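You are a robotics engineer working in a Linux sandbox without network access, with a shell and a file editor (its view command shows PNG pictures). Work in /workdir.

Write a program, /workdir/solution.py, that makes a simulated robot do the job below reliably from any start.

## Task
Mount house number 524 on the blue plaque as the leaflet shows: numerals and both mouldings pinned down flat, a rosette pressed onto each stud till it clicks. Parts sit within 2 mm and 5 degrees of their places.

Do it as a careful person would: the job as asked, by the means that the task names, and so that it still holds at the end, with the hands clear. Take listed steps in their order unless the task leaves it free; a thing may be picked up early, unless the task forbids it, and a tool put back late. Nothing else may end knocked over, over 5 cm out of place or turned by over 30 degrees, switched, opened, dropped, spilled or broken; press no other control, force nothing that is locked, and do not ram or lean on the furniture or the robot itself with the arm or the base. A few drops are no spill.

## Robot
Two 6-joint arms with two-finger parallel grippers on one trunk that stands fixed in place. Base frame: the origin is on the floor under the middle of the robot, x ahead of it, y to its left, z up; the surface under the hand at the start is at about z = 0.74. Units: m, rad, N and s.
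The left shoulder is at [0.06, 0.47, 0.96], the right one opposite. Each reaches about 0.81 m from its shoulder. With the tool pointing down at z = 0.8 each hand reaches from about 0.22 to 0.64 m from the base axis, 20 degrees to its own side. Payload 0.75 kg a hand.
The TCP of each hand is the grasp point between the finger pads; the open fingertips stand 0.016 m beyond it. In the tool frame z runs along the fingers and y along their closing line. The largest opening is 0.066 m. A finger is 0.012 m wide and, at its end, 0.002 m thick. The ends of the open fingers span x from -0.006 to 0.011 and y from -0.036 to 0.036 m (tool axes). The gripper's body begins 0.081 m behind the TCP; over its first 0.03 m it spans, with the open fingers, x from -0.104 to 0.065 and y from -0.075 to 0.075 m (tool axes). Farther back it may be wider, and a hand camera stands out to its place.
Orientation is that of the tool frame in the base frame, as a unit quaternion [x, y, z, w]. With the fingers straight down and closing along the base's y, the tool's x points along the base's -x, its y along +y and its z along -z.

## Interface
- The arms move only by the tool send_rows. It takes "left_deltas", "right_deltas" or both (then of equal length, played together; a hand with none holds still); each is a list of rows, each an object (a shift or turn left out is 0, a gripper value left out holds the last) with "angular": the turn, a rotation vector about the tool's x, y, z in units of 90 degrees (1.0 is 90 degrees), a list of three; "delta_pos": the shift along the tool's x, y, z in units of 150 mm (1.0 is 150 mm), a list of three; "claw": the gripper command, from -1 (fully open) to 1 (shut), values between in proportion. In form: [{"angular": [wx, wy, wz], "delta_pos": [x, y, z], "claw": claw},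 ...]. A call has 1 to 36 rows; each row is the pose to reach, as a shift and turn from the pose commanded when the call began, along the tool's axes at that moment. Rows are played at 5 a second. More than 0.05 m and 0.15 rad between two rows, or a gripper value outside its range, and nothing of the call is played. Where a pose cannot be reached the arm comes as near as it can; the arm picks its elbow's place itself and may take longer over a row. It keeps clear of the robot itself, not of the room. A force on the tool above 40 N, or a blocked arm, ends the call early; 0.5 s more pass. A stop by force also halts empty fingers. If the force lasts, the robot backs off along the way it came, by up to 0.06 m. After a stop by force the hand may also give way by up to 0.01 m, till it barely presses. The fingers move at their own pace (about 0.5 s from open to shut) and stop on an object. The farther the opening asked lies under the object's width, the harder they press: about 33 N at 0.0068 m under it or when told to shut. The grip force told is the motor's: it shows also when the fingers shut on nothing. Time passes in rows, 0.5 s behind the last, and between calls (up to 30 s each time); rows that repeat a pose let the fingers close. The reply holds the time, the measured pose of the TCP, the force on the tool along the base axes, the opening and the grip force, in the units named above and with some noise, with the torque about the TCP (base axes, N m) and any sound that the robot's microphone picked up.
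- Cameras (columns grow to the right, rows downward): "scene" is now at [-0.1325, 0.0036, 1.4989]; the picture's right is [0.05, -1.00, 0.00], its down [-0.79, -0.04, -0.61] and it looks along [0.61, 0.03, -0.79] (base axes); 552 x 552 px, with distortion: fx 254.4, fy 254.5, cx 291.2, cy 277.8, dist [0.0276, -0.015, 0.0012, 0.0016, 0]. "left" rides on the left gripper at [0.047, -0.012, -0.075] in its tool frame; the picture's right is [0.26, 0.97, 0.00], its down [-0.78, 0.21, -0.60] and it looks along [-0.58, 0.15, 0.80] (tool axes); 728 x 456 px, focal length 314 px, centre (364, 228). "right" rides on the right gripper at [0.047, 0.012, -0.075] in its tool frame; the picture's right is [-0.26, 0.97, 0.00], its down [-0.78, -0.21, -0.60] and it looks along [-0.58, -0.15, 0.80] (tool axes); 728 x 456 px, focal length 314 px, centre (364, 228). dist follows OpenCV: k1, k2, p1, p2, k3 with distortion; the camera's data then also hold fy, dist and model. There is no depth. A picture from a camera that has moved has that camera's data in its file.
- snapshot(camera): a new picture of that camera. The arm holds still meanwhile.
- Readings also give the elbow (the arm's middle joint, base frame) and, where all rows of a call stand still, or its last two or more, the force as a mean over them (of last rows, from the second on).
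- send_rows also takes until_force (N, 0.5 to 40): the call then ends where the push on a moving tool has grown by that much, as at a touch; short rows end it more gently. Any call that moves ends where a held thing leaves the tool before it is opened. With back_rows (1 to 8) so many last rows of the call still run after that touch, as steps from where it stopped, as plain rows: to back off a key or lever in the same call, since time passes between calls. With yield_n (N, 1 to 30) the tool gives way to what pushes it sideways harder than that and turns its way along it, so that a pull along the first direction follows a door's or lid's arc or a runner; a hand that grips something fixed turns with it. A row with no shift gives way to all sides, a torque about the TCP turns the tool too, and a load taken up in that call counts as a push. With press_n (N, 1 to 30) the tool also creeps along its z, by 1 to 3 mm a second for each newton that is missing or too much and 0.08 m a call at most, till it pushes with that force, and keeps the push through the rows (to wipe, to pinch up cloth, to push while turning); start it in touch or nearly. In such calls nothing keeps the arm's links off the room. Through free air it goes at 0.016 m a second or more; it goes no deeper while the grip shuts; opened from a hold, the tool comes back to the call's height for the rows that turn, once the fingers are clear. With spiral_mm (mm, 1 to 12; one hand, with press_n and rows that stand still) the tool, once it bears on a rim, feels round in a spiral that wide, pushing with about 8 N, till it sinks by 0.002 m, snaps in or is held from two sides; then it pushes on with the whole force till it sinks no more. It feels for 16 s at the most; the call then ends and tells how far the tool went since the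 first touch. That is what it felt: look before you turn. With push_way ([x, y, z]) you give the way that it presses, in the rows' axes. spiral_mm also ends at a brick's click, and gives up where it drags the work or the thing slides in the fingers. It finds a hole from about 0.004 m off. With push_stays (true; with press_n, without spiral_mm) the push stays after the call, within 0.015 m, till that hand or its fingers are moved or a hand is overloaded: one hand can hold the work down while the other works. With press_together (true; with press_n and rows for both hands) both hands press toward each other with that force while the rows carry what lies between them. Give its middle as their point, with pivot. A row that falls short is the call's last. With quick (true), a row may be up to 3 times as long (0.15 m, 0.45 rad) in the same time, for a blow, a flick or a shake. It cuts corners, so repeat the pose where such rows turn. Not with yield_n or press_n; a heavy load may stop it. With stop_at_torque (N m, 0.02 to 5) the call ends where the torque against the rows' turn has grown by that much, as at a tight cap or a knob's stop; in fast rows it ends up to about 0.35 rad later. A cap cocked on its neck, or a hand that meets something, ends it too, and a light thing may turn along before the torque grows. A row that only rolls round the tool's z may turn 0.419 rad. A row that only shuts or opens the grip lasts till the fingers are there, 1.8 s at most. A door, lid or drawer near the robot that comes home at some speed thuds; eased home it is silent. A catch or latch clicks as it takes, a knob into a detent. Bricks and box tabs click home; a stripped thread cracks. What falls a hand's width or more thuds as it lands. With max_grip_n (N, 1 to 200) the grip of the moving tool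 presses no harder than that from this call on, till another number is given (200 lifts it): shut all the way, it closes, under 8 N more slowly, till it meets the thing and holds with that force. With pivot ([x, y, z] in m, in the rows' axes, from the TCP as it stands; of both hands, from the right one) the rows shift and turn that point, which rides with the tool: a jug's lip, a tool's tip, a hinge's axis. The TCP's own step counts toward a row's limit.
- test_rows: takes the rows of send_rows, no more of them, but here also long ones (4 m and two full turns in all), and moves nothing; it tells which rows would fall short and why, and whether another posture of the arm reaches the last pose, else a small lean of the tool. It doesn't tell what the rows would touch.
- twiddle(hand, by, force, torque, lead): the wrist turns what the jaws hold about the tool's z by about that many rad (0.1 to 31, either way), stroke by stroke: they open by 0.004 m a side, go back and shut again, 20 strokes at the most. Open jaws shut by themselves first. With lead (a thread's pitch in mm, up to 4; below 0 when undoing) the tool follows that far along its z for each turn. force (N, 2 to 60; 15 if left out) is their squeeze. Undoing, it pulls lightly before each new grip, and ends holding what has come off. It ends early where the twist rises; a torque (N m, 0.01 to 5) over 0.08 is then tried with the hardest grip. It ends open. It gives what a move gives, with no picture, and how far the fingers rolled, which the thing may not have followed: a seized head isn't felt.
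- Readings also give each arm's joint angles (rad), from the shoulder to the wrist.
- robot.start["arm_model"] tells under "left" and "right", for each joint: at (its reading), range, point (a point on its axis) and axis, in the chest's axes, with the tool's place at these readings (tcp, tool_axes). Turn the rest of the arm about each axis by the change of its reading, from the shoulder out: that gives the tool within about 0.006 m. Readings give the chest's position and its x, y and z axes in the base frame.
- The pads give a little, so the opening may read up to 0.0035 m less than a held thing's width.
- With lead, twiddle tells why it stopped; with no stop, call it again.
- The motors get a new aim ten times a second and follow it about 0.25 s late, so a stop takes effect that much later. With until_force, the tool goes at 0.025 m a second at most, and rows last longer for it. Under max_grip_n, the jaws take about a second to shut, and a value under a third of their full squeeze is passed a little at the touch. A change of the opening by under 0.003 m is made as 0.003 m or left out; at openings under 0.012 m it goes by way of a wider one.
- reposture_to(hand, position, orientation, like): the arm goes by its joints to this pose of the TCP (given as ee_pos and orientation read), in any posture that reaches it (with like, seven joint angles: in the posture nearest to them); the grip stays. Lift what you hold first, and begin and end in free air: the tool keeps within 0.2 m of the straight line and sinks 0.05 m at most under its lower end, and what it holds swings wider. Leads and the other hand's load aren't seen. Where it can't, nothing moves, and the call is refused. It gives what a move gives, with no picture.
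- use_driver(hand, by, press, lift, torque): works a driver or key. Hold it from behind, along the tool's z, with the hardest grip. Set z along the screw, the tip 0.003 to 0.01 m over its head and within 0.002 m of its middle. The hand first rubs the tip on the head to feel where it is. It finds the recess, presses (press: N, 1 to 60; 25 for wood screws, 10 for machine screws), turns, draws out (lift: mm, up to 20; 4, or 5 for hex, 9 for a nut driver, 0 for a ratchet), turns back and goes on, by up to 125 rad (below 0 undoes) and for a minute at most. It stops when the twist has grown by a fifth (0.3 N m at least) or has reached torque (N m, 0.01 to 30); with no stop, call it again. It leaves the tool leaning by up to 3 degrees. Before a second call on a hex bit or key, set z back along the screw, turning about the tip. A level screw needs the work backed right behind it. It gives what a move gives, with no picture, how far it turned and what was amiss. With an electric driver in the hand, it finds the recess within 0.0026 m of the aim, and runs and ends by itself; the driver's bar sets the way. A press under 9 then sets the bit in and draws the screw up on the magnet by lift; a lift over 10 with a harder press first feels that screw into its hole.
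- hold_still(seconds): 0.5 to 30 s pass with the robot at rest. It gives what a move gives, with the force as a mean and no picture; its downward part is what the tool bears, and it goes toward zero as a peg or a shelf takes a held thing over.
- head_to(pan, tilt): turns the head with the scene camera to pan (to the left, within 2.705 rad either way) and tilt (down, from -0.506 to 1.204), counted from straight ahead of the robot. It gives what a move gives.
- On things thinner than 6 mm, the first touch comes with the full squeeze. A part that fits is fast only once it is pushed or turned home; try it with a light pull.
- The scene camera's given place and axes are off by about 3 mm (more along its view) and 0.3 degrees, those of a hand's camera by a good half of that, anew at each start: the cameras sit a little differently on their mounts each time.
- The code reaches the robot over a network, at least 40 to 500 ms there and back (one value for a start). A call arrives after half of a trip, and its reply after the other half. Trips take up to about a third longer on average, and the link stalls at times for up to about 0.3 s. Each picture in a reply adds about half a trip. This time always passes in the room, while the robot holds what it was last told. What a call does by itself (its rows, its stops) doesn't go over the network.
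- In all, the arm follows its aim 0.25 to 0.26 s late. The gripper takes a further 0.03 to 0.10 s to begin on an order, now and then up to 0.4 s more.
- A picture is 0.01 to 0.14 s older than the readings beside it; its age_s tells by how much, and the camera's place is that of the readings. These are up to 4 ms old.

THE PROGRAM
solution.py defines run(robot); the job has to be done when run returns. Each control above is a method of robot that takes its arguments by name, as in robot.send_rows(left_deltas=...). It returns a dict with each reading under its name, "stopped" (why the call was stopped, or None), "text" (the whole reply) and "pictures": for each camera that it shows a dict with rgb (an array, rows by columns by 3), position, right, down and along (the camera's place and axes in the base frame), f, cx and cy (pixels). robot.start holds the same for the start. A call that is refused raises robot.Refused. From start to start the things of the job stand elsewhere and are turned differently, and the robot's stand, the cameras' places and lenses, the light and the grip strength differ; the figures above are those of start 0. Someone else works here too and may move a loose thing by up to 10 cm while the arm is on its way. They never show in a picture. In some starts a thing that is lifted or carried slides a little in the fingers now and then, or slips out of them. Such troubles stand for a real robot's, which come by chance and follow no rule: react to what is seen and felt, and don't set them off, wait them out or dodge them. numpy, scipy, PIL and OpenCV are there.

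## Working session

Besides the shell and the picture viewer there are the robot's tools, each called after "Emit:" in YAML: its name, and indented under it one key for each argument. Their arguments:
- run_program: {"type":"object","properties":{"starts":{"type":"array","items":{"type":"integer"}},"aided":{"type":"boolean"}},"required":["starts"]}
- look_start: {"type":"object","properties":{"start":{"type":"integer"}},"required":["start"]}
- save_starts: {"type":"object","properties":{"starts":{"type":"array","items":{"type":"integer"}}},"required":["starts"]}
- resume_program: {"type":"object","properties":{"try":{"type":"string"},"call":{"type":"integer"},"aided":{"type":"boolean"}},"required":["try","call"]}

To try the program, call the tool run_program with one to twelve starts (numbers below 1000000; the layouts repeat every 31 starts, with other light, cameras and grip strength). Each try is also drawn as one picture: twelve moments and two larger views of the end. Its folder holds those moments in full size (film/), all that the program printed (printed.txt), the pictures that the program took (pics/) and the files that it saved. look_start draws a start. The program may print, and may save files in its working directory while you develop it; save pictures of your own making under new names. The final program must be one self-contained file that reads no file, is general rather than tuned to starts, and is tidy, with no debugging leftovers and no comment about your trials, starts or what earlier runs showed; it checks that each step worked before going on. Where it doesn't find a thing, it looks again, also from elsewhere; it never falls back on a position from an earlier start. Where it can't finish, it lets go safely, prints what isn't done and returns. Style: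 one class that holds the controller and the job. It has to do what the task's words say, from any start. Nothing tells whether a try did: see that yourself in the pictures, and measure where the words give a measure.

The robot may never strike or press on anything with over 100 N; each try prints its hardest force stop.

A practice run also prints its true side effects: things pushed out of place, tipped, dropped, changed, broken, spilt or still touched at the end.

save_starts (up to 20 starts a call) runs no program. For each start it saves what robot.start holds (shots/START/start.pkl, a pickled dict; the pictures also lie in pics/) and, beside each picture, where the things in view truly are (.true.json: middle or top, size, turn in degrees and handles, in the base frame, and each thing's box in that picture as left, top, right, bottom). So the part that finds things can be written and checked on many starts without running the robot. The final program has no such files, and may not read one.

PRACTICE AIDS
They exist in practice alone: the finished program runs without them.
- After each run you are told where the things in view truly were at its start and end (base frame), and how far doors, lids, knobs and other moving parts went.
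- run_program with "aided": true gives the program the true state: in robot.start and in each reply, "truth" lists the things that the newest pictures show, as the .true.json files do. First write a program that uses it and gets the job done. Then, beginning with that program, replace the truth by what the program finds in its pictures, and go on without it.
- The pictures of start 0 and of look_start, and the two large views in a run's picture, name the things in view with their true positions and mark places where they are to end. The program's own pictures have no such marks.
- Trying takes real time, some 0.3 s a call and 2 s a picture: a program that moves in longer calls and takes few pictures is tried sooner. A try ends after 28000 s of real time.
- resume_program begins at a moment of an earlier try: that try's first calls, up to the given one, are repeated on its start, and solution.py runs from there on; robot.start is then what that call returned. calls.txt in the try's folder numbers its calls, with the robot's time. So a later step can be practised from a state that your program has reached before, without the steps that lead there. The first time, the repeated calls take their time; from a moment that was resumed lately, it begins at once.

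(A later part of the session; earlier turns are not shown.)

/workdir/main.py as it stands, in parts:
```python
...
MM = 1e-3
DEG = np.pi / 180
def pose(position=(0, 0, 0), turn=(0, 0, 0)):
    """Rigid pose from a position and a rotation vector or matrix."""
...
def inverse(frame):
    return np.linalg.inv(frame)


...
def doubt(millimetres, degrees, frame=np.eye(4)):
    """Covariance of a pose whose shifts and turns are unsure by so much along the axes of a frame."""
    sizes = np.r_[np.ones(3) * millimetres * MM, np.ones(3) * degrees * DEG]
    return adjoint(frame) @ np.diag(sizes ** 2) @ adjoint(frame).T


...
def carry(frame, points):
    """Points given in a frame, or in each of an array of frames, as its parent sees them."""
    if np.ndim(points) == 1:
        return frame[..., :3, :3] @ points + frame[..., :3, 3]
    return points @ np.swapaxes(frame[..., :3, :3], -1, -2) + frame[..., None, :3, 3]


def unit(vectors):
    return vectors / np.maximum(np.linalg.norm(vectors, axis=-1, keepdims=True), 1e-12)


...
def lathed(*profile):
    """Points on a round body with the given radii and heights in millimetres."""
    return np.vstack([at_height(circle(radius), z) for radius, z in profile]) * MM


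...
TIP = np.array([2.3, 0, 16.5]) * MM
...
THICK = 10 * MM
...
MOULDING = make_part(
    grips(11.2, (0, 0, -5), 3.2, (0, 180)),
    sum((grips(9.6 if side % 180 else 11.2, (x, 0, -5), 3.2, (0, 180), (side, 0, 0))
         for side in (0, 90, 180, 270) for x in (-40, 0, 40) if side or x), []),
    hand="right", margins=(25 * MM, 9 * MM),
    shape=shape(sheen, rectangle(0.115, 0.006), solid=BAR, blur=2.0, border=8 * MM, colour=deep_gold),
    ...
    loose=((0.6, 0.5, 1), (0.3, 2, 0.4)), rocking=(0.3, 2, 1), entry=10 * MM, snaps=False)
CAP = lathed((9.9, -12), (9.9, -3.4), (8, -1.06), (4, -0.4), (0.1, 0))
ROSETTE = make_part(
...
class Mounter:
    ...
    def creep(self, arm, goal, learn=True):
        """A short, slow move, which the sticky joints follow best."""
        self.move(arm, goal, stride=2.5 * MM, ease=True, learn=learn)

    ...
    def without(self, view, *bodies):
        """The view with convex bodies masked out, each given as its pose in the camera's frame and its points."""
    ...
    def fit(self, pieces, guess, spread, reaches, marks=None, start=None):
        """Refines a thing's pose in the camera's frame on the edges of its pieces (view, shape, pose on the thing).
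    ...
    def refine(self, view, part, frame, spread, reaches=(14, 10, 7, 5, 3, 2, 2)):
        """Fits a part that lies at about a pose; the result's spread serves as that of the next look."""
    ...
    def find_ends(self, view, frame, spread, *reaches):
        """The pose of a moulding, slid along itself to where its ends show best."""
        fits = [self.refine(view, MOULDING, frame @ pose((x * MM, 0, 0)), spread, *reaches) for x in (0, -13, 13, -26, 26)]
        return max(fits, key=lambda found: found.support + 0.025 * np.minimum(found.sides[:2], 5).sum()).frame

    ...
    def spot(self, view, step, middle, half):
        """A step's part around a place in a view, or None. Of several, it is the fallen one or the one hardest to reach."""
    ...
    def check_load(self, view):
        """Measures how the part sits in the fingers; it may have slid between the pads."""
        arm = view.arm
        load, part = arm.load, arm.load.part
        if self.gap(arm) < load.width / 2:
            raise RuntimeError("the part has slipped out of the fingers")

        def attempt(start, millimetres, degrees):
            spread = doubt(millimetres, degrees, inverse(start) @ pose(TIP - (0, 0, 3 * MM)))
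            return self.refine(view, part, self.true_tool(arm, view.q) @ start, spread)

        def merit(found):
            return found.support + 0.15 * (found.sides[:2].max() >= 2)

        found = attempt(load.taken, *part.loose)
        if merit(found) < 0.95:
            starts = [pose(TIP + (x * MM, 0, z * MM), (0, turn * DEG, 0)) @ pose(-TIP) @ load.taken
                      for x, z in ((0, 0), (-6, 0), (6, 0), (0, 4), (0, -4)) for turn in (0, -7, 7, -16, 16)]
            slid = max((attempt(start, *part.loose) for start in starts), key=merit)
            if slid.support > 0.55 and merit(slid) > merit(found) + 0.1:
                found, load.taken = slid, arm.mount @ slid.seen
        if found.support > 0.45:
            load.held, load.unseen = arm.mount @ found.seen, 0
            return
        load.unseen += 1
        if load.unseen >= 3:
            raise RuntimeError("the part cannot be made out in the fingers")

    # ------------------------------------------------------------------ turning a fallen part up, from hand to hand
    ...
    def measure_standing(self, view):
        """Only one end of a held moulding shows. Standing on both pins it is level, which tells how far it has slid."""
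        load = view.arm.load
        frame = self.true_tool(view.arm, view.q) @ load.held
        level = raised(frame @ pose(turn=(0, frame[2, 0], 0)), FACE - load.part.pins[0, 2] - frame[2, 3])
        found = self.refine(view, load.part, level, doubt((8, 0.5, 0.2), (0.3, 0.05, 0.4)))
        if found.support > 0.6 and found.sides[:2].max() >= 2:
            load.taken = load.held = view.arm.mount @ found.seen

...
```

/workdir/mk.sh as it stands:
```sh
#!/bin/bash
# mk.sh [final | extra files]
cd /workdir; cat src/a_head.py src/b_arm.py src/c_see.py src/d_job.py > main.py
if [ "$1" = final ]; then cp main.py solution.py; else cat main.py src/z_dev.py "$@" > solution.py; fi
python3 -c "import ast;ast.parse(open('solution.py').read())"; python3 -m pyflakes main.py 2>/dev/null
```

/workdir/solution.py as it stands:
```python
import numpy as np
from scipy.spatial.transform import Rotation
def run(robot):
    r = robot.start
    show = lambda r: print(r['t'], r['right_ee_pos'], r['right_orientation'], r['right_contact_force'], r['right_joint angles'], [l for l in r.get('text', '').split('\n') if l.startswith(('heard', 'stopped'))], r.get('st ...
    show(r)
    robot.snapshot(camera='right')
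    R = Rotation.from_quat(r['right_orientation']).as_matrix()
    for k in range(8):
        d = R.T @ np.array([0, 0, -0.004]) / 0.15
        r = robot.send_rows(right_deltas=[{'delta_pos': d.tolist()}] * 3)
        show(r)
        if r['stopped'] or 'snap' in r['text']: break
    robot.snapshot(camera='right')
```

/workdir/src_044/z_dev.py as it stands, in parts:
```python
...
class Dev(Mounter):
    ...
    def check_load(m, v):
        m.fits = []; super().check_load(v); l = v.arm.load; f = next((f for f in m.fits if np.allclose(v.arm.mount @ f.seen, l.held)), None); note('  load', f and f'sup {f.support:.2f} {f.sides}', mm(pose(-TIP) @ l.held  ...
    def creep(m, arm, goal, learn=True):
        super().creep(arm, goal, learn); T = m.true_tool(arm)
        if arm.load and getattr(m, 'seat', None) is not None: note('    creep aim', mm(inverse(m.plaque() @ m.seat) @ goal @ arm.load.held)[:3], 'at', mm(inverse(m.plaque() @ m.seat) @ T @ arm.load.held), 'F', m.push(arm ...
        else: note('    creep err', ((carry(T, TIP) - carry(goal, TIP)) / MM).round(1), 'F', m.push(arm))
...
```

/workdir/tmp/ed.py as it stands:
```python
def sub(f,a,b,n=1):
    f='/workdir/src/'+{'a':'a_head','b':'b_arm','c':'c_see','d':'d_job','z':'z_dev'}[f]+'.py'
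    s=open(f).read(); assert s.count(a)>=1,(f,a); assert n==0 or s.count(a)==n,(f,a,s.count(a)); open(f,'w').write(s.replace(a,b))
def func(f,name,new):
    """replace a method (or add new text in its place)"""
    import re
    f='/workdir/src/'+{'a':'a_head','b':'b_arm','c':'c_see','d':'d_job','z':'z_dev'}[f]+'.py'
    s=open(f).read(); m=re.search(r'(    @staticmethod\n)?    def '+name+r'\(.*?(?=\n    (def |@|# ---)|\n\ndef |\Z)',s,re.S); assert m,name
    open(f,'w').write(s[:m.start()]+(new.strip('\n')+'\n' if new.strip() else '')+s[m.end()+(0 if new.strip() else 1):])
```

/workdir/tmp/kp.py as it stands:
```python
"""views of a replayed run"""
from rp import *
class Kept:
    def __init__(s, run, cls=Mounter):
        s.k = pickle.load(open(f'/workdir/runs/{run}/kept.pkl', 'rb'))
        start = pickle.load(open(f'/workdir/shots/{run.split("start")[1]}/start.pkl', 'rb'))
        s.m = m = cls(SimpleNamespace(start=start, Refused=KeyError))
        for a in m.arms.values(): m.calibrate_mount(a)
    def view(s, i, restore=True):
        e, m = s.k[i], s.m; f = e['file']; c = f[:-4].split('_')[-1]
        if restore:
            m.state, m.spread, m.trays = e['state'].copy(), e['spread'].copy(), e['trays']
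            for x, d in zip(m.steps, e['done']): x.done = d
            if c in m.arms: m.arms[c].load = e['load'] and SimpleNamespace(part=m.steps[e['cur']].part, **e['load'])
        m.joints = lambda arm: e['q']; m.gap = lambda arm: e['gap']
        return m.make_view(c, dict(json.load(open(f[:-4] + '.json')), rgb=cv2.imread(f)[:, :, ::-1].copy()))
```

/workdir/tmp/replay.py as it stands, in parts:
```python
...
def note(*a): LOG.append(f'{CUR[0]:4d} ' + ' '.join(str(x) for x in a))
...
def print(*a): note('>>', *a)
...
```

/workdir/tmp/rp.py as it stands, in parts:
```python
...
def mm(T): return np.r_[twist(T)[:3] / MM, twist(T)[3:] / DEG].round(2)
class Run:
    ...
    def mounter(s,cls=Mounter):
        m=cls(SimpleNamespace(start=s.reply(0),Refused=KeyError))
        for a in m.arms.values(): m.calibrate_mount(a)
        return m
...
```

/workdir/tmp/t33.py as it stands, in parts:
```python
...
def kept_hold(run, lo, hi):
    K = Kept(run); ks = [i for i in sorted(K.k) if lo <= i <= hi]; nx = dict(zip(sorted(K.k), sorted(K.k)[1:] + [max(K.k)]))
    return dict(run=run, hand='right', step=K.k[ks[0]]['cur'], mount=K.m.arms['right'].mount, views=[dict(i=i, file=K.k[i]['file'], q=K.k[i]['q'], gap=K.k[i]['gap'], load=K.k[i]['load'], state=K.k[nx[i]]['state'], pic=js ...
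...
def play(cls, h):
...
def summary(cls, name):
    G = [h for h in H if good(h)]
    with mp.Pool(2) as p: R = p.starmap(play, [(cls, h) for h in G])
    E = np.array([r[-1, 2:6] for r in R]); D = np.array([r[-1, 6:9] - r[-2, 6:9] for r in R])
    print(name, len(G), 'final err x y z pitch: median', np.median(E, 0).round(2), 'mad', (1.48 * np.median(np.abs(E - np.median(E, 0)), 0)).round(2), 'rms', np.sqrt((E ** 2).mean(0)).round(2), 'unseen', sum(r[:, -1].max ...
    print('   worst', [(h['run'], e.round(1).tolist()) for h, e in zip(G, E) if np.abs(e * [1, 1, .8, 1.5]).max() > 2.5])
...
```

```bash
cd /workdir/tmp && cat > e1.py <<'E'
from ed import *
sub('a', 'CAP = lathed(', 'NEAR_WALL = np.array([(x, y, z) for x in np.linspace(-240, 60, 6) for y in (6, 10) for z in (0, 25)]) * MM\nCAP = lathed(')
sub('d', '''            load.held, load.unseen = arm.mount @ found.seen, 0
            return
        load.unseen += 1
        if load.unseen >= 3:
            raise RuntimeError("the part cannot be made out in the fingers")
''', '''            load.held, load.unseen = arm.mount @ (self.centre(view, found) if part is MOULDING else found).seen, 0
            return
        load.unseen += 1
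        if load.unseen >= 3:
            raise RuntimeError("the part cannot be made out in the fingers")

    def centre(self, view, found):
        """Fits a held moulding anew: midway between the pads, and without its near wall, which mirrors what is round it."""
        mount, taken = view.arm.mount, view.arm.load.taken
        centred = pose((0, -carry(taken, np.array([0, 0, -THICK / 2]))[1], 0)) @ taken
        view = self.without(view, (inverse(mount), NEAR_WALL * (1, np.sign(mount[1, 3]), 1)))
        spread = doubt((0.6, 0.05, 2), MOULDING.loose[1], inverse(centred) @ pose(TIP))
        return self.fit([(view, MOULDING.shape, np.eye(4))], inverse(mount) @ centred, spread, (5, 3, 2), start=found.seen)
''')
sub('d', '''        found = self.refine(view, load.part, level, doubt((8, 0.5, 0.2), (0.3, 0.05, 0.4)))
''', '''        spread = doubt((8, 0.5, 0.2), (0.3, 0.05, 0.4))
        found = self.refine(view, MOULDING, self.find_ends(view, level, spread), spread)
''')
sub('z', "f = next((f for f in m.fits if np.allclose(v.arm.mount @ f.seen, l.held)), None); note('  load', f and f'sup {f.support:.2f} {f.sides}',", "f = None if l.unseen else m.lastc if l.part is MOULDING else next((f for f in m.fits if np.allclose(v.arm.mount @ f.seen, l.held)), None); note('  load', f and f'sup {f.support:.2f} {f.sides}',")
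sub('z', "    def creep(m", "    def centre(m, *a):\n        m.lastc = super().centre(*a); return m.lastc\n    def creep(m")
E
python3 e1.py; cd ..; ./mk.sh; cd tmp; cat > t36.py <<'E'
from t33 import *
if __name__ == '__main__':
    summary(Mounter, 'src')
    print(play(Mounter, kept_hold('045_start88', 127, 199)).round(1)[:10]); print(play(Mounter, kept_hold('045_start84', 192, 204)).round(1))
    for h in H:
        if len(h['views']) > 14 or h['run'] in ('036_start25',) : print(h['run']); print(play(Mounter, h).round(1)[:13])
E
time python3 t36.py
```

```text
src 85 final err x y z pitch: median [-0.07 -0.23 -0.56 -0.03] mad [0.99 0.43 0.47 0.3 ] rms [1.55 0.45 1.26 0.38] unseen 0
   worst [('034_start45', [6.7, -0.6, -0.6, 1.3]), ('036_start25', [7.5, 0.4, 9.0, 0.0]), ('037_start51', [-3.0, -0.6, -0.7, -0.5]), ('044_start77', [-2.6, -0.6, 1.8, -0.6]), ('044_start79', [-2.6, -0.7, -1.3, -0.8]), ('046_start84', [-2.6, -0.8, -0.9, -0.8])]
[[ 127.     0.   135.1 -242.4   43.6    0.5    0.2   -0.    -5.4   16.7    0. ]
 [ 129.     0.     2.6    1.8   46.4    0.5    0.3   -0.    -5.9   17.     0. ]
 [ 132.     0.     2.    -0.7   14.    -0.2    0.4   -0.    -6.2   16.3    0. ]
 [ 137.     2.    -7.8    0.3    9.2    0.     6.5   -0.3   -7.4   19.     0. ]
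 [ 139.     0.    -7.7    0.4   28.7   -0.1    6.2    0.    -6.5   18.8    0. ]
 [ 142.     0.    -9.4   -1.3   13.6   -1.9    6.2    0.    -6.6   18.8    0. ]
 [ 147.     2.    -8.2   -0.2    9.2    0.     7.3   -0.4   -7.9   21.1    0. ]
 [ 149.     0.    -8.4   -0.3   28.    -0.     7.     0.    -6.8   20.9    0. ]
 [ 152.     0.   -12.7   -2.5   12.4   -1.7    7.     0.    -7.    20.8    0. ]
 [ 157.     2.    -8.4   -0.     9.2    0.     7.1   -0.4   -8.1   23.2    0. ]]
[[ 192.     0.    -7.7 -306.3   52.6   -1.2    0.8    0.   -11.5    8.     0. ]
 [ 194.     0.    -0.2    3.8   50.2   -1.1    0.8    0.   -11.4    8.4    0. ]
 [ 197.     0.     0.4    0.1   18.3   -1.2    0.9    0.   -12.1    8.2    0. ]
 [ 204.     2.   -19.1    1.     9.1    0.    20.9   -0.3  -13.8    9.6    0. ]]
035_start29
[[ 235.     0.  -116.8   -4.4   42.2  -11.4    1.1    0.    -3.2    0.9    0. ]
 [ 237.     0.    -6.6    1.5   43.7   -1.8    7.6    0.1   -3.7   -1.6    0. ]
 [ 240.     0.    -6.4    2.2   10.1   -1.5    7.5    0.1   -4.7   -1.4    0. ]
 [ 245.     1.    -4.     0.8    0.3   -1.6    7.5    0.1   -4.9   -0.8    0. ]
 [ 247.     0.    -3.3   -0.6   18.8   -1.7    7.5    0.1   -5.1   -0.9    0. ]
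 [ 250.     0.    -5.4    1.5    9.9   -1.5    7.5    0.1   -5.1   -1.3    0. ]
 [ 255.     1.    -4.3    1.     0.3   -1.6    7.5    0.1   -5.4   -1.5    0. ]
 [ 257.     0.    -4.5    2.2   19.7   -1.6    7.6    0.1   -5.1   -1.5    0. ]
 [ 260.     2.    -0.6    2.     9.1   -0.     2.7   -0.    -4.7   -1.1    0. ]
 [ 264.     0.   -13.     6.6    8.2   -1.5    8.9    0.    -4.9   -5.6    0. ]
 [ 266.     0.   -12.4    6.1   27.4   -1.7    8.9    0.    -4.7   -5.7    0. ]
 [ 269.     0.    -6.3    2.1   10.2   -0.8    8.8    0.    -5.4   -7.     0. ]
 [ 274.     1.    -5.6    1.    -0.4   -1.4    8.7    0.    -5.9   -8.1    0. ]]
035_start29
[[ 436.     0.  -121.2    4.5   48.2   -7.3    0.5   -0.    -8.8    0.1    0. ]
 [ 438.     0.    -2.4   -2.    48.8    0.1    0.5   -0.    -9.     0.1    0. ]
 [ 441.     0.    -0.5    1.    17.3    0.4    0.5   -0.    -9.5   -0.     0. ]
 [ 446.     2.     6.7    1.1    9.1   -0.    -6.7    0.1  -10.9   -0.1    0. ]
 [ 448.     0.     7.3    0.9   27.4    0.2   -6.7    0.    -9.9    0.2    0. ]
 [ 451.     0.    14.6   -0.8   14.1    3.4   -6.8    0.   -10.5   -0.6    0. ]
 [ 455.     2.    12.5    2.6    9.1   -0.    -7.     0.2  -11.1   -0.1    0. ]
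 [ 457.     0.    13.1    2.1   27.4    0.5   -7.     0.   -10.     0.4    0. ]
 [ 460.     0.    13.7    1.1   13.8    0.4   -7.    -0.   -10.6    0.2    0. ]
 [ 464.     2.    13.4    2.6    9.1   -0.    -7.1    0.2  -11.3   -0.1    0. ]
 [ 466.     0.    13.3    3.7   26.8    0.5   -7.    -0.   -10.1    0.3    0. ]
 [ 469.     0.    15.8    1.9   12.2    0.5   -7.    -0.   -10.7    0.2    0. ]
 [ 474.     2.    15.3    2.2    9.1    0.    -7.5    0.2  -11.5   -0.2    0. ]]
035_start29
[[685.    0.  114.6 -16.   47.3   2.8   1.7  -0.   -9.3  -0.5   0. ]
 [687.    0.    2.1  -1.5  49.4  -1.    1.7  -0.   -8.8  -0.8   0. ]
 [690.    0.   -6.5  -0.7  16.5  -3.7   1.7   0.   -9.5  -0.5   0. ]
 [695.    2.   -7.   -0.7   9.1  -0.    2.9  -0.1 -10.    3.2   0. ]
 [697.    0.   -6.8  -1.6  28.   -0.6   2.8  -0.   -8.7   2.8   0. ]
 [700.    0.   -6.8   0.8  14.4  -2.1   2.8   0.   -9.5   3.1   0. ]
 [705.    2.   -6.9  -0.8   9.1  -0.    3.3  -0.1 -10.2   5.2   0. ]
 [707.    0.   -6.6  -2.   28.6  -0.6   3.1   0.   -9.    4.8   0. ]
 [710.    0.  -15.   -0.2  13.7  -3.2   3.2   0.   -9.7   5.2   0. ]
 [714.    2.  -13.2  -2.6   9.1  -0.    3.3  -0.3 -10.1   8.4   0. ]
 [716.    0.  -13.3  -3.   27.2  -0.1   3.2   0.   -8.9   8.    0. ]
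 [719.    0.  -12.6   1.9  11.6  -1.    3.3   0.   -9.7   8.2   0. ]
 [724.    2.  -11.9  -1.4   9.1  -0.    3.9  -0.3 -10.4   9.4   0. ]]
035_start29
[[901.    0.  107.6 -27.6  46.5   4.4  -0.1  -0.   -8.7   0.    0. ]
 [903.    0.    6.4  -0.5  48.    2.5  -0.   -0.   -8.3  -0.2   0. ]
 [906.    0.    6.4  -1.2  15.7   3.   -0.    0.   -9.1   0.1   0. ]
 [911.    2.    3.2   2.8   9.1  -0.    1.2  -0.1  -8.8  -3.1   0. ]
 [913.    0.    3.2   2.9  28.6   0.2   1.2  -0.   -8.7  -3.1   0. ]
 [916.    0.    5.1  -0.5  12.6   0.8   1.2  -0.   -8.7  -3.2   0. ]
 [921.    2.    3.6   1.    9.1  -0.    1.1  -0.1  -9.   -4.3   0. ]
 [923.    0.    2.8   2.6  28.7   0.3   1.1  -0.   -9.   -4.2   0. ]
 [926.    0.    4.8   0.   14.    0.4   1.1  -0.   -9.   -4.3   0. ]
 [931.    2.    3.1   3.2   9.1  -0.    1.1  -0.1  -9.1  -5.2   0. ]
 [933.    0.    1.8   5.7  31.1   0.4   1.2  -0.   -8.9  -5.2   0. ]
 [936.    0.    5.8  -0.4  14.2   0.4   1.1  -0.   -9.2  -5.1   0. ]
 [941.    2.    6.3   2.1   9.1  -0.    0.9  -0.1  -9.3  -5.6   0. ]]
036_start25
[[ 207.     0.  -152.3  293.2   47.4   -0.5    0.9    0.    -8.5   -0.2    0. ]]
036_start25
[[ 224.     0.  -154.4  238.3   45.2   -0.5   -0.1    0.    -7.5   -0.2    0. ]
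 [ 226.     0.     2.    -0.4   46.5    0.3   -0.1    0.    -7.9   -0.4    0. ]
 [ 229.     0.    -0.8   -1.2   16.     0.3   -0.1   -0.    -8.5   -0.7    0. ]
 [ 233.     1.    -1.    -0.2   -0.2   -0.3   -0.2   -0.    -8.4   -1.2    0. ]]
036_start25
[[ 269.     0.  -184.   116.    43.9   24.8  -41.5   -5.1   -5.    -1.4    0. ]
 [ 272.     0.    -4.9  -32.6  191.2    4.2  -41.5   -4.9   -5.    -1.2    0. ]]
036_start25
[[285.    0.   -6.7 -31.9 192.5   4.9  -0.8  -0.   -4.6  -7.6   0. ]]
036_start25
[[304.    0.  -14.   59.9  37.3 -13.2  39.8   0.   -1.5  -0.3   0. ]
 [308.    0.   39.2 -12.  188.8 -61.2  39.8  -0.   -1.7   0.3   0. ]]
036_start25
[[323.    0.   38.4 -12.6 183.2 -60.6   2.3   0.   -8.5 -16.6   0. ]
 [327.    0.   -1.2   2.9  49.7  -0.7   2.2   0.   -8.8 -16.7   0. ]
 [330.    0.   -0.7   0.5  18.1  -0.9   2.1   0.   -9.3 -16.8   0. ]
 [337.    2.    6.5   1.8   9.1  -0.   -6.5  -0.4 -11.1 -16.7   0. ]
 [339.    0.    5.7   1.2  27.6  -0.1  -6.2  -0.1 -10.  -16.6   0. ]
 [342.    0.    9.1   0.5  17.8  -0.1  -6.2  -0.1 -10.  -16.5   0. ]
 [349.    2.    7.4   2.8   9.1  -0.   -7.4  -0.5 -11.3 -17.3   0. ]
 [351.    0.    5.8   2.9  29.    0.1  -7.1  -0.1 -10.2 -17.2   0. ]
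 [354.    0.    9.6  -0.2  18.3  -0.3  -7.1  -0.1 -10.2 -17.2   0. ]
 [361.    2.    8.7   2.    9.1  -0.   -7.8  -0.5 -11.6 -17.4   0. ]
 [363.    0.    7.9   2.5  29.    0.   -7.4  -0.1 -10.4 -17.2   0. ]
 [366.    0.   12.3   0.8  17.6  -0.2  -7.4  -0.1 -10.4 -17.2   0. ]
 [373.    2.    9.6   2.    9.1  -0.   -7.6  -0.5 -11.9 -17.6   0. ]]
036_start29
[[246.    0.   28.1   0.8  52.    2.2  -0.6  -0.  -13.    1.8   0. ]
 [250.    0.   -0.8  -0.4  47.7   0.2  -0.6  -0.  -12.6   1.6   0. ]
 [253.    0.   -0.9  -0.1  15.7   0.5  -0.6  -0.  -13.4   1.8   0. ]
 [259.    2.  -11.1  -2.3   9.1   0.   10.9  -0.3 -15.    1.7   0. ]
 [261.    0.  -10.6  -2.6  26.8  -0.3  10.8   0.  -13.7   1.2   0. ]
 [264.    0.    0.2  -2.9  14.3  -1.2  10.8   0.  -13.8   1.    0. ]
 [271.    1.   -1.8  -0.7   3.9  -0.5  10.8   0.  -14.4   1.5   0. ]
 [273.    0.   -1.8  -0.4  22.8   0.8  10.9   0.  -13.6   2.8   0. ]
 [276.    0.   -0.7   0.   13.   -0.8  10.8   0.  -14.4   1.5   0. ]
 [282.    1.   -1.6  -0.6   3.9   0.1  10.9   0.  -14.5   2.1   0. ]
 [284.    0.   -1.5  -1.2  22.5   0.1  10.8   0.  -14.    2.    0. ]
 [287.    0.   -5.6   1.1  12.1  -1.9  10.9   0.  -14.5   2.1   0. ]
 [292.    2.   -5.1  -1.4   9.1   0.   11.1  -0.3 -15.3   4.4   0. ]]
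036_start29
[[ 652.     0.  -412.2  -64.    50.7   -2.4    0.6   -0.    -9.3   -2.6    0. ]
 [ 654.     0.    -2.    -0.    51.    -0.1    0.5   -0.    -9.6   -2.7    0. ]
 [ 657.     0.     1.3    0.6   15.4   -0.9    0.4    0.   -10.8   -3.5    0. ]
 [ 664.     1.    -0.5   -0.     0.8   -0.1    0.5    0.   -10.5   -4.4    0. ]
 [ 666.     0.    -0.8    0.8   22.4   -0.5    0.5    0.   -10.7   -4.7    0. ]
 [ 669.     0.     0.6    0.9   12.7    0.7    0.5    0.   -10.6   -4.7    0. ]
 [ 674.     1.    -0.6   -0.1    0.8   -0.2    0.5    0.   -10.3   -5.6    0. ]
 [ 676.     0.    -0.9    0.5   21.9   -0.5    0.5    0.   -10.5   -5.9    0. ]
 [ 679.     0.     0.6   -2.9   11.5    0.3    0.8    0.   -10.7   -6.1    0. ]
 [ 686.     1.    -0.6   -0.1    1.2   -0.2    0.8    0.   -10.4   -7.5    0. ]
 [ 688.     0.    -1.9    0.8   23.    -0.3    0.8    0.   -10.6   -7.6    0. ]
 [ 691.     0.     0.2    0.6   13.3    0.9    0.8    0.   -10.6   -7.6    0. ]
 [ 697.     1.    -0.3   -0.3    1.3   -0.2    0.9    0.   -10.4   -8.7    0. ]]
037_start51
[[145.    0.  350.2  17.2  45.7   0.1   0.7  -0.   -8.5  -0.3   0. ]
 [147.    0.    0.4   1.3  46.6   0.2   0.7  -0.   -6.4  -0.1   0. ]
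 [150.    0.    4.6  -1.6  14.3   0.5   0.7  -0.   -7.2   0.1   0. ]
 [155.    2.    4.3  -2.    9.1   0.    2.3  -0.   -8.5  -0.6   0. ]
 [157.    0.    4.4  -1.9  27.1  -0.5   2.1  -0.   -7.2  -1.    0. ]
 [160.    0.    4.8   2.1  13.9   2.7   2.2  -0.   -8.   -1.2   0. ]
 [167.    2.    5.    0.8   9.1  -0.    2.4  -0.2  -9.3  -4.1   0. ]
 [169.    0.    4.9   0.4  26.4  -0.2   2.4  -0.   -8.7  -4.3   0. ]
 [172.    0.    5.3  -1.6  17.2   1.9   2.4  -0.   -8.8  -4.3   0. ]
 [177.    2.    4.9  -0.2   9.1  -0.    1.9  -0.2  -9.7  -6.4   0. ]
 [179.    0.    4.2   0.6  25.7  -0.1   2.   -0.   -9.   -6.7   0. ]
 [182.    0.    0.6   2.   13.8  -0.4   2.   -0.   -9.1  -6.7   0. ]
 [187.    2.    1.2  -0.6   9.1  -0.    1.9  -0.2 -10.   -6.4   0. ]]
real	1m30.386s
user	2m1.357s
sys	0m0.619s
```

```bash
cd /workdir/tmp; cat > t37.py <<'E'
from rp import *
import re
out = []
for d in sorted(glob.glob('/workdir/runs/0[34]*_start*')):
    n = int(d.split('/')[-1][:3]); s = d.split('start')[-1]
    if n < 32 or n in (45, 47) or not os.path.exists(d + '/log.pkl') or not os.path.exists(d + '/notes.txt'): continue
    R = Run(n, s)
    if not R.log[0][2].get('truth'): continue
    idx = set()
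    for sec in open(d + '/notes.txt').read().split('=====')[1:]:
        if 'moulding' not in sec.split('\n')[0] or 'hold' not in sec: continue
        idx |= {int(x) for x in re.findall(r'\n *(\d+) +(?:spot sup|recognise)', sec.split('hold', 1)[1])}
    for i in sorted(idx):
        st = R.log[i][3]
        if R.log[i][0] != 'snapshot' or st['arms'][R.log[i][1]['camera']]['load']: continue
        t = [x for x in R.log[i][2].get('truth') or [] if 'moulding' in str(x.get('name', x.get('what', '')))]
        out.append((n, s, i, t))
print(len(out), out[0]); pickle.dump(out, open('fallen.pkl', 'wb'))
E
python3 t37.py
```

```text
235 (32, '17', 272, [{'name': 'gold moulding', 'centre': [0.521, -0.331, 0.755], 'size': [0.23, 0.012, 0.02], 'yaw': 10.0, 'tilt': 0, 'foot_top_z': [0.745, 0.765]}, {'name': 'gold moulding', 'centre': [0.501, -0.316, 0.755], 'size': [0.23, 0.012, 0.02], 'yaw': 10.0, 'tilt': 0, 'foot_top_z': [0.745, 0.765]}])
```

```bash
cd /workdir/tmp && cat > t38.py <<'E'
from rp import *
from kp import Kept
import multiprocessing as mp
F = [f for f in pickle.load(open('fallen.pkl', 'rb')) if f[3]]
by = {}
for n, s, i, t in F: by.setdefault((n, s), []).append((i, t))
by = {k: v[:6] for k, v in by.items()}
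class Deep(Mounter):
    def find_ends(self, view, frame, spread, *reaches):
        ray = unit(view.camera[:3, 3] - frame[:3, 3])
        fits = [self.refine(view, MOULDING, pose(ray * depth * MM) @ frame @ pose((x * MM, 0, 0)), spread, *reaches) for depth in (0, 14, -14) for x in (0, -13, 13, -26, 26)]
        return max(fits, key=lambda found: found.support + 0.025 * np.minimum(found.sides[:2], 5).sum()).frame
def one(key):
    R = Run(*key); res = []
    for i, t in by[key]:
        row = []
        for cls in (Mounter, Deep):
            m = R.mounter(cls); v = R.view(m, i); step = m.steps[R.log[i][3]['step']]; step.fallen = True
            t0 = time.time(); f = m.spot(v, step, carry(v.camera, np.array([0, -0.03, 0.28])), 0.28)
            if not f: row.append(None); continue
            c = carry(f.frame, np.array([0, 0, -.01])); d = min((c - x['centre'] for x in t), key=np.linalg.norm)
            row.append((int(abs(d @ f.frame[:3, 0]) / MM), int(d[2] / MM), int(np.arccos(f.frame[2, 2]) / DEG), round(f.support, 2), f.sides[:2].tolist(), round(time.time() - t0, 1)))
        res.append(f'{key} {i} {row[0]} | {row[1]}')
    return res
if __name__ == '__main__':
    for cls in (Mounter, Deep):
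        K = Kept('045_start84', cls); m = K.m
        for i in (182, 185):
            v = K.view(i); step = m.steps[3]; step.fallen = True; f = m.spot(v, step, np.array([.6, -.37, .76]), .16); print(i, mm(f.frame), f.support, f.sides)
    with mp.Pool(2) as p:
        for r in p.map(one, list(by)): print('\n'.join(r))
E
time python3 t38.py
```

```text
182 [ 605.83 -371.42  761.47    3.74    2.31   -0.38] 0.9262536873156342 [  9   1 157 149]
185 [ 611.2  -368.05  766.25    4.58    0.99    0.22] 0.9613095238095238 [  8   2 161 156]
182 [ 592.79 -368.58  771.32    0.22   -0.26    0.35] 0.9307228915662651 [  8   8 154 140]
185 [ 611.2  -368.05  766.25    4.58    0.99    0.22] 0.9613095238095238 [  8   2 161 156]
(32, '17') 272 (3, -4, 3, 0.93, [8, 11], 1.9) | (3, -4, 3, 0.93, [8, 11], 3.4)
(32, '17') 275 (2, -2, 4, 0.96, [8, 13], 2.4) | (2, -2, 4, 0.96, [8, 13], 4.0)
(32, '17') 296 (87, -12, 7, 0.94, [2, 0], 1.9) | (3, -21, 5, 0.78, [3, 0], 3.1)
(32, '17') 299 None | None
(32, '17') 309 (3, -12, 7, 0.77, [4, 0], 1.7) | (4, -22, 5, 0.78, [3, 0], 3.0)
(32, '17') 312 None | None
(32, '23') 286 (12, -8, 5, 0.92, [8, 3], 1.7) | (5, 3, 5, 0.95, [8, 12], 3.0)
(32, '23') 288 (0, -2, 1, 0.97, [8, 6], 1.9) | (4, 0, 2, 0.99, [8, 14], 3.1)
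(32, '23') 392 (2, -1, 2, 0.88, [8, 3], 1.2) | (4, -2, 2, 0.92, [9, 13], 1.6)
(32, '23') 395 (5, 0, 1, 0.95, [8, 8], 2.7) | (5, 0, 1, 0.95, [8, 8], 4.7)
(32, '24') 221 (0, -5, 0, 0.99, [14, 8], 2.4) | (0, -5, 0, 0.99, [14, 8], 4.1)
(32, '24') 224 (1, -5, 2, 1.0, [8, 0], 2.0) | (1, -5, 2, 1.0, [8, 0], 3.5)
(32, '24') 264 (9, -15, 5, 0.76, [3, 8], 1.9) | (16, -27, 3, 0.76, [5, 8], 2.9)
(32, '24') 267 (19, -9, 6, 0.95, [0, 7], 1.6) | (5, 0, 7, 0.95, [6, 7], 2.5)
(33, '25') 243 (0, -5, 1, 1.0, [14, 0], 1.9) | (1, -8, 2, 1.0, [14, 0], 3.4)
(33, '25') 246 (1, 0, 176, 0.99, [8, 8], 2.0) | (4, -9, 4, 0.99, [8, 0], 3.3)
(33, '25') 249 (3, -7, 0, 0.99, [14, 7], 2.7) | (3, -7, 0, 0.99, [14, 7], 5.2)
(33, '25') 252 (38, -6, 4, 0.9, [0, 0], 2.3) | (43, -3, 1, 0.9, [0, 0], 4.1)
(33, '25') 256 (1, 3, 178, 0.95, [16, 0], 1.9) | (3, -3, 177, 0.95, [3, 5], 3.3)
(33, '25') 259 (1, 0, 176, 0.97, [9, 7], 2.3) | (1, 0, 176, 0.97, [9, 7], 4.3)
(33, '28') 520 (0, -5, 1, 0.99, [9, 0], 2.0) | (2, 0, 2, 0.99, [9, 0], 3.4)
(33, '28') 523 (0, -1, 1, 0.96, [8, 3], 3.1) | (0, -1, 1, 0.96, [8, 3], 6.8)
(33, '28') 537 (2, -1, 2, 0.9, [8, 11], 2.8) | (2, 1, 2, 0.91, [8, 12], 5.8)
(33, '28') 540 (1, -3, 2, 0.95, [0, 9], 4.2) | (2, -1, 0, 0.95, [0, 8], 7.3)
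(33, '28') 557 (2, -1, 1, 0.98, [7, 15], 3.5) | (2, -1, 1, 0.98, [7, 15], 5.4)
(33, '28') 561 (2, -1, 0, 0.98, [7, 14], 2.8) | (2, -1, 0, 0.98, [7, 14], 4.6)
(33, '29') 234 (7, -10, 6, 0.98, [0, 0], 1.0) | (4, -18, 2, 0.98, [0, 0], 1.5)
(33, '29') 237 (2, -3, 90, 0.99, [8, 13], 1.9) | (1, -3, 91, 0.99, [8, 14], 3.4)
(33, '29') 241 (1, -6, 91, 0.89, [14, 15], 3.0) | (1, -12, 91, 0.91, [14, 16], 5.5)
(33, '29') 259 (7, -7, 89, 0.79, [0, 1], 2.3) | (9, -8, 89, 0.78, [0, 1], 3.2)
(33, '29') 264 (1, -3, 1, 1.0, [14, 0], 1.4) | (2, -6, 1, 1.0, [14, 0], 2.0)
(33, '29') 282 (2, -3, 0, 0.99, [14, 8], 1.7) | (2, -3, 0, 0.99, [14, 8], 2.8)
(33, '6') 231 (11, -8, 1, 0.99, [0, 8], 3.0) | (11, -8, 1, 0.99, [0, 8], 6.0)
(33, '6') 234 (2, -2, 171, 0.97, [9, 5], 2.2) | (2, -2, 171, 0.97, [9, 5], 3.1)
(33, '6') 253 (72, -6, 4, 0.97, [1, 0], 2.1) | (72, -6, 4, 0.97, [1, 0], 3.6)
(33, '6') 257 (9, -7, 1, 0.99, [0, 6], 2.8) | (15, -13, 1, 0.99, [0, 5], 5.4)
(33, '6') 261 None | None
(33, '6') 265 (2, -6, 2, 0.99, [14, 0], 3.2) | (4, -2, 2, 0.99, [14, 0], 5.0)
(35, '10') 287 (3, -1, 1, 0.99, [0, 13], 2.4) | (2, -11, 6, 0.99, [0, 13], 4.2)
(35, '10') 290 (0, -7, 6, 1.0, [8, 8], 2.4) | (0, -7, 6, 1.0, [8, 8], 4.7)
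(35, '10') 352 (2, -1, 0, 1.0, [14, 8], 2.2) | (2, -1, 0, 1.0, [14, 8], 3.5)
(35, '10') 372 (0, 1, 13, 0.83, [6, 0], 2.1) | (1, -14, 6, 0.99, [8, 0], 3.3)
(35, '10') 375 (3, 0, 3, 0.94, [8, 13], 2.8) | (3, 0, 3, 0.94, [8, 13], 4.2)
(35, '10') 407 (1, 0, 1, 0.89, [8, 8], 1.8) | (1, 0, 1, 0.89, [8, 8], 2.9)
(35, '25') 253 (54, -4, 3, 0.92, [0, 9], 2.1) | (57, 0, 2, 0.92, [0, 9], 3.6)
(35, '25') 256 (29, -13, 5, 0.87, [0, 8], 2.6) | (11, 8, 89, 0.89, [0, 7], 4.3)
(35, '25') 259 (0, -5, 1, 0.99, [10, 0], 2.4) | (1, -2, 0, 0.98, [10, 0], 3.8)
(35, '25') 262 (0, -7, 3, 0.96, [0, 7], 2.8) | (14, -3, 3, 0.96, [0, 7], 4.8)
(35, '25') 283 (2, 0, 1, 0.81, [8, 15], 3.2) | (11, -5, 6, 0.97, [8, 1], 6.0)
(35, '25') 303 (2, -12, 7, 0.72, [4, 8], 2.1) | (2, -12, 7, 0.72, [4, 8], 3.7)
(35, '29') 225 (13, 7, 8, 0.98, [0, 2], 1.7) | (18, 13, 7, 0.99, [0, 2], 2.8)
(35, '29') 228 (1, 3, 11, 0.96, [7, 8], 2.8) | (5, 5, 10, 0.96, [8, 7], 4.6)
(35, '29') 426 (0, -4, 1, 0.99, [14, 0], 2.6) | (0, -6, 2, 0.99, [14, 0], 4.8)
(35, '29') 429 (0, 0, 9, 0.96, [0, 8], 1.7) | (2, 0, 9, 0.99, [8, 8], 2.6)
(35, '29') 632 (0, -4, 1, 0.99, [14, 0], 2.4) | (0, -6, 2, 1.0, [14, 0], 4.1)
(35, '29') 649 (3, -2, 9, 0.93, [8, 8], 2.3) | (4, 0, 11, 0.93, [8, 8], 3.4)
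(36, '1') 209 (10, -9, 3, 0.93, [1, 8], 2.3) | (15, -15, 1, 0.91, [3, 8], 4.0)
(36, '1') 212 (0, -1, 1, 0.94, [9, 8], 2.6) | (0, -1, 1, 0.94, [9, 8], 4.4)
(36, '1') 230 (0, 0, 2, 1.0, [8, 8], 2.2) | (0, 0, 2, 1.0, [8, 8], 3.6)
(36, '1') 232 (0, 0, 1, 0.99, [8, 8], 2.1) | (2, 0, 1, 0.99, [8, 8], 3.6)
(36, '1') 274 (1, 0, 179, 0.99, [8, 14], 2.3) | (1, 0, 179, 0.99, [8, 14], 3.4)
(36, '1') 276 (1, 0, 179, 0.98, [8, 13], 1.9) | (1, 0, 179, 0.98, [8, 13], 3.3)
(36, '25') 214 (3, -4, 2, 0.94, [13, 9], 3.4) | (3, -4, 2, 0.94, [13, 9], 6.0)
(36, '25') 217 (1, -2, 1, 0.99, [8, 8], 2.2) | (1, -2, 1, 0.99, [8, 8], 3.8)
(36, '25') 238 (0, 0, 1, 0.95, [14, 8], 2.8) | (0, 0, 1, 0.95, [14, 8], 5.6)
(36, '25') 294 (1, 2, 178, 1.0, [0, 6], 1.6) | (1, 2, 178, 1.0, [0, 6], 1.9)
(36, '25') 297 (1, 2, 177, 0.98, [9, 8], 1.8) | (1, 2, 177, 0.98, [9, 8], 3.0)
(36, '25') 438 (3, -1, 1, 0.99, [15, 8], 2.2) | (3, -1, 1, 0.99, [15, 8], 3.9)
(36, '29') 205 (0, -3, 0, 0.98, [12, 5], 3.4) | (0, -3, 0, 0.98, [12, 5], 5.9)
(36, '29') 208 (0, -3, 2, 0.97, [9, 8], 3.1) | (0, -3, 2, 0.99, [15, 8], 5.4)
(36, '29') 233 (0, -2, 3, 0.93, [8, 15], 2.2) | (0, -2, 3, 0.93, [8, 15], 3.3)
(36, '29') 235 (13, -8, 6, 0.87, [9, 4], 2.1) | (0, -1, 1, 0.92, [9, 15], 3.5)
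(36, '29') 239 (8, -4, 4, 0.96, [1, 7], 2.9) | (5, -2, 2, 0.96, [3, 7], 4.5)
(36, '29') 465 (3, -5, 5, 0.81, [12, 3], 2.0) | (3, -5, 5, 0.81, [12, 3], 3.6)
(36, '7') 184 (0, -3, 1, 0.99, [9, 13], 4.0) | (0, -3, 1, 0.99, [9, 13], 7.1)
(36, '7') 187 (0, -2, 1, 1.0, [7, 15], 3.3) | (0, -2, 1, 1.0, [7, 15], 5.6)
(36, '7') 208 (2, -1, 1, 0.96, [8, 3], 1.9) | (2, -1, 1, 0.96, [8, 3], 3.2)
(36, '7') 226 (0, -3, 0, 0.98, [9, 6], 2.0) | (0, -3, 0, 0.98, [9, 6], 3.0)
(36, '7') 229 (0, -4, 1, 0.97, [8, 14], 1.9) | (0, -4, 1, 0.97, [8, 14], 2.6)
(36, '7') 250 (0, 0, 0, 0.99, [9, 14], 1.6) | (0, 0, 0, 0.99, [9, 14], 2.7)
real	5m5.973s
user	8m30.443s
sys	0m1.099s
```

```bash
cd /workdir/tmp && python3 - <<'E'
s = open('t38.py').read()
a = s.index('class Deep'); b = s.index('def one')
s = s[:a] + '''class Deep(Mounter):
    def find_ends(self, view, frame, spread, *reaches):
        def best(*ends):
            return max(fits, key=lambda found: found.support + 0.025 * np.minimum(found.sides[list(ends)], 5).sum()).frame
        fits = [self.refine(view, MOULDING, frame @ pose((x * MM, 0, 0)), spread, *reaches) for x in (0, -13, 13, -26, 26)]
        eye, ends = view.camera[:3, 3], np.array([carry(best(end), np.array([x, 0, 0])) for end, x in enumerate((0.115, -0.115))])
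        middle = eye + (ends.mean(0) - eye) * 0.23 / np.linalg.norm(ends[1] - ends[0])
        fits.append(self.refine(view, MOULDING, pose(middle, best(0, 1)[:3, :3]), spread, *reaches))
        return best(0, 1)
''' + s[b:]
s = s.replace("res.append(f'{key}", "if not all(row) or row[0][:5] != row[1][:5]: res.append(f'{key}").replace("print('\\n'.join(r))", "r and print('\\n'.join(r))")
open('t38.py', 'w').write(s)
E
time python3 t38.py
```

```text
182 [ 605.83 -371.42  761.47    3.74    2.31   -0.38] 0.9262536873156342 [  9   1 157 149]
185 [ 611.2  -368.05  766.25    4.58    0.99    0.22] 0.9613095238095238 [  8   2 161 156]
182 [ 605.83 -371.42  761.47    3.74    2.31   -0.38] 0.9262536873156342 [  9   1 157 149]
185 [ 593.24 -367.08  772.3    -0.23    0.16    0.35] 0.9584569732937686 [  8  10 156 153]
(32, '17') 272 (3, -4, 3, 0.93, [8, 11], 2.7) | (3, -3, 3, 0.92, [8, 11], 3.0)
(32, '17') 275 (2, -2, 4, 0.96, [8, 13], 3.4) | (1, -1, 1, 0.97, [8, 13], 3.6)
(32, '17') 299 None | None
(32, '17') 312 None | None
(32, '23') 392 (2, -1, 2, 0.88, [8, 3], 1.4) | (2, -2, 2, 0.88, [8, 3], 1.2)
(32, '23') 395 (5, 0, 1, 0.95, [8, 8], 3.0) | (4, 0, 0, 0.95, [8, 8], 3.4)
(32, '24') 267 (19, -9, 6, 0.95, [0, 7], 2.0) | (0, -2, 6, 0.97, [6, 7], 2.3)
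(33, '25') 243 (0, -5, 1, 1.0, [14, 0], 2.5) | (0, -4, 1, 1.0, [15, 0], 2.6)
(33, '25') 249 (3, -7, 0, 0.99, [14, 7], 3.5) | (2, -6, 0, 0.99, [14, 7], 3.7)
(33, '25') 256 (1, 3, 178, 0.95, [16, 0], 2.3) | (0, -2, 177, 0.99, [16, 5], 2.6)
(33, '25') 259 (1, 0, 176, 0.97, [9, 7], 2.4) | (1, -1, 177, 0.97, [9, 7], 2.9)
(33, '28') 523 (0, -1, 1, 0.96, [8, 3], 3.3) | (3, 0, 1, 0.98, [8, 8], 3.4)
(33, '28') 540 (1, -3, 2, 0.95, [0, 9], 3.9) | (2, -1, 1, 0.95, [0, 9], 4.5)
(33, '29') 234 (7, -10, 6, 0.98, [0, 0], 1.2) | (7, -11, 6, 0.98, [0, 0], 1.3)
(33, '29') 237 (2, -3, 90, 0.99, [8, 13], 2.0) | (3, -4, 92, 0.99, [8, 14], 2.4)
(33, '29') 241 (1, -6, 91, 0.89, [14, 15], 3.1) | (1, -9, 91, 0.89, [14, 16], 3.4)
(33, '29') 259 (7, -7, 89, 0.79, [0, 1], 2.0) | (8, -7, 89, 0.8, [0, 1], 2.1)
(33, '29') 282 (2, -3, 0, 0.99, [14, 8], 1.7) | (2, -2, 0, 0.99, [14, 8], 1.9)
(33, '6') 261 None | None
(35, '10') 290 (0, -7, 6, 1.0, [8, 8], 2.7) | (0, -9, 6, 0.99, [8, 7], 3.0)
(35, '25') 256 (29, -13, 5, 0.87, [0, 8], 2.7) | (28, -13, 5, 0.86, [0, 8], 2.8)
(35, '25') 259 (0, -5, 1, 0.99, [10, 0], 2.6) | (0, -4, 1, 0.98, [10, 0], 2.9)
(35, '25') 262 (0, -7, 3, 0.96, [0, 7], 2.8) | (0, -7, 3, 0.95, [0, 7], 3.0)
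(35, '29') 225 (13, 7, 8, 0.98, [0, 2], 1.7) | (14, 8, 9, 0.99, [0, 2], 1.7)
(35, '29') 649 (3, -2, 9, 0.93, [8, 8], 2.2) | (3, -1, 10, 0.93, [8, 8], 2.2)
(36, '1') 230 (0, 0, 2, 1.0, [8, 8], 2.5) | (0, 0, 3, 1.0, [8, 8], 2.7)
(36, '1') 232 (0, 0, 1, 0.99, [8, 8], 2.5) | (0, 0, 2, 0.98, [8, 8], 2.5)
(36, '1') 274 (1, 0, 179, 0.99, [8, 14], 2.5) | (1, 0, 179, 0.98, [8, 14], 2.4)
(36, '25') 217 (1, -2, 1, 0.99, [8, 8], 2.5) | (0, -1, 0, 0.99, [8, 8], 2.4)
(36, '25') 297 (1, 2, 177, 0.98, [9, 8], 2.0) | (0, 2, 177, 0.98, [9, 8], 2.0)
(36, '29') 208 (0, -3, 2, 0.97, [9, 8], 3.0) | (0, -3, 2, 0.96, [7, 8], 3.4)
(36, '29') 465 (3, -5, 5, 0.81, [12, 3], 2.0) | (3, -5, 7, 0.82, [12, 3], 2.2)
(36, '7') 229 (0, -4, 1, 0.97, [8, 14], 1.9) | (0, -1, 1, 0.98, [8, 8], 2.1)
real	4m16.150s
user	7m4.150s
sys	0m1.212s
```

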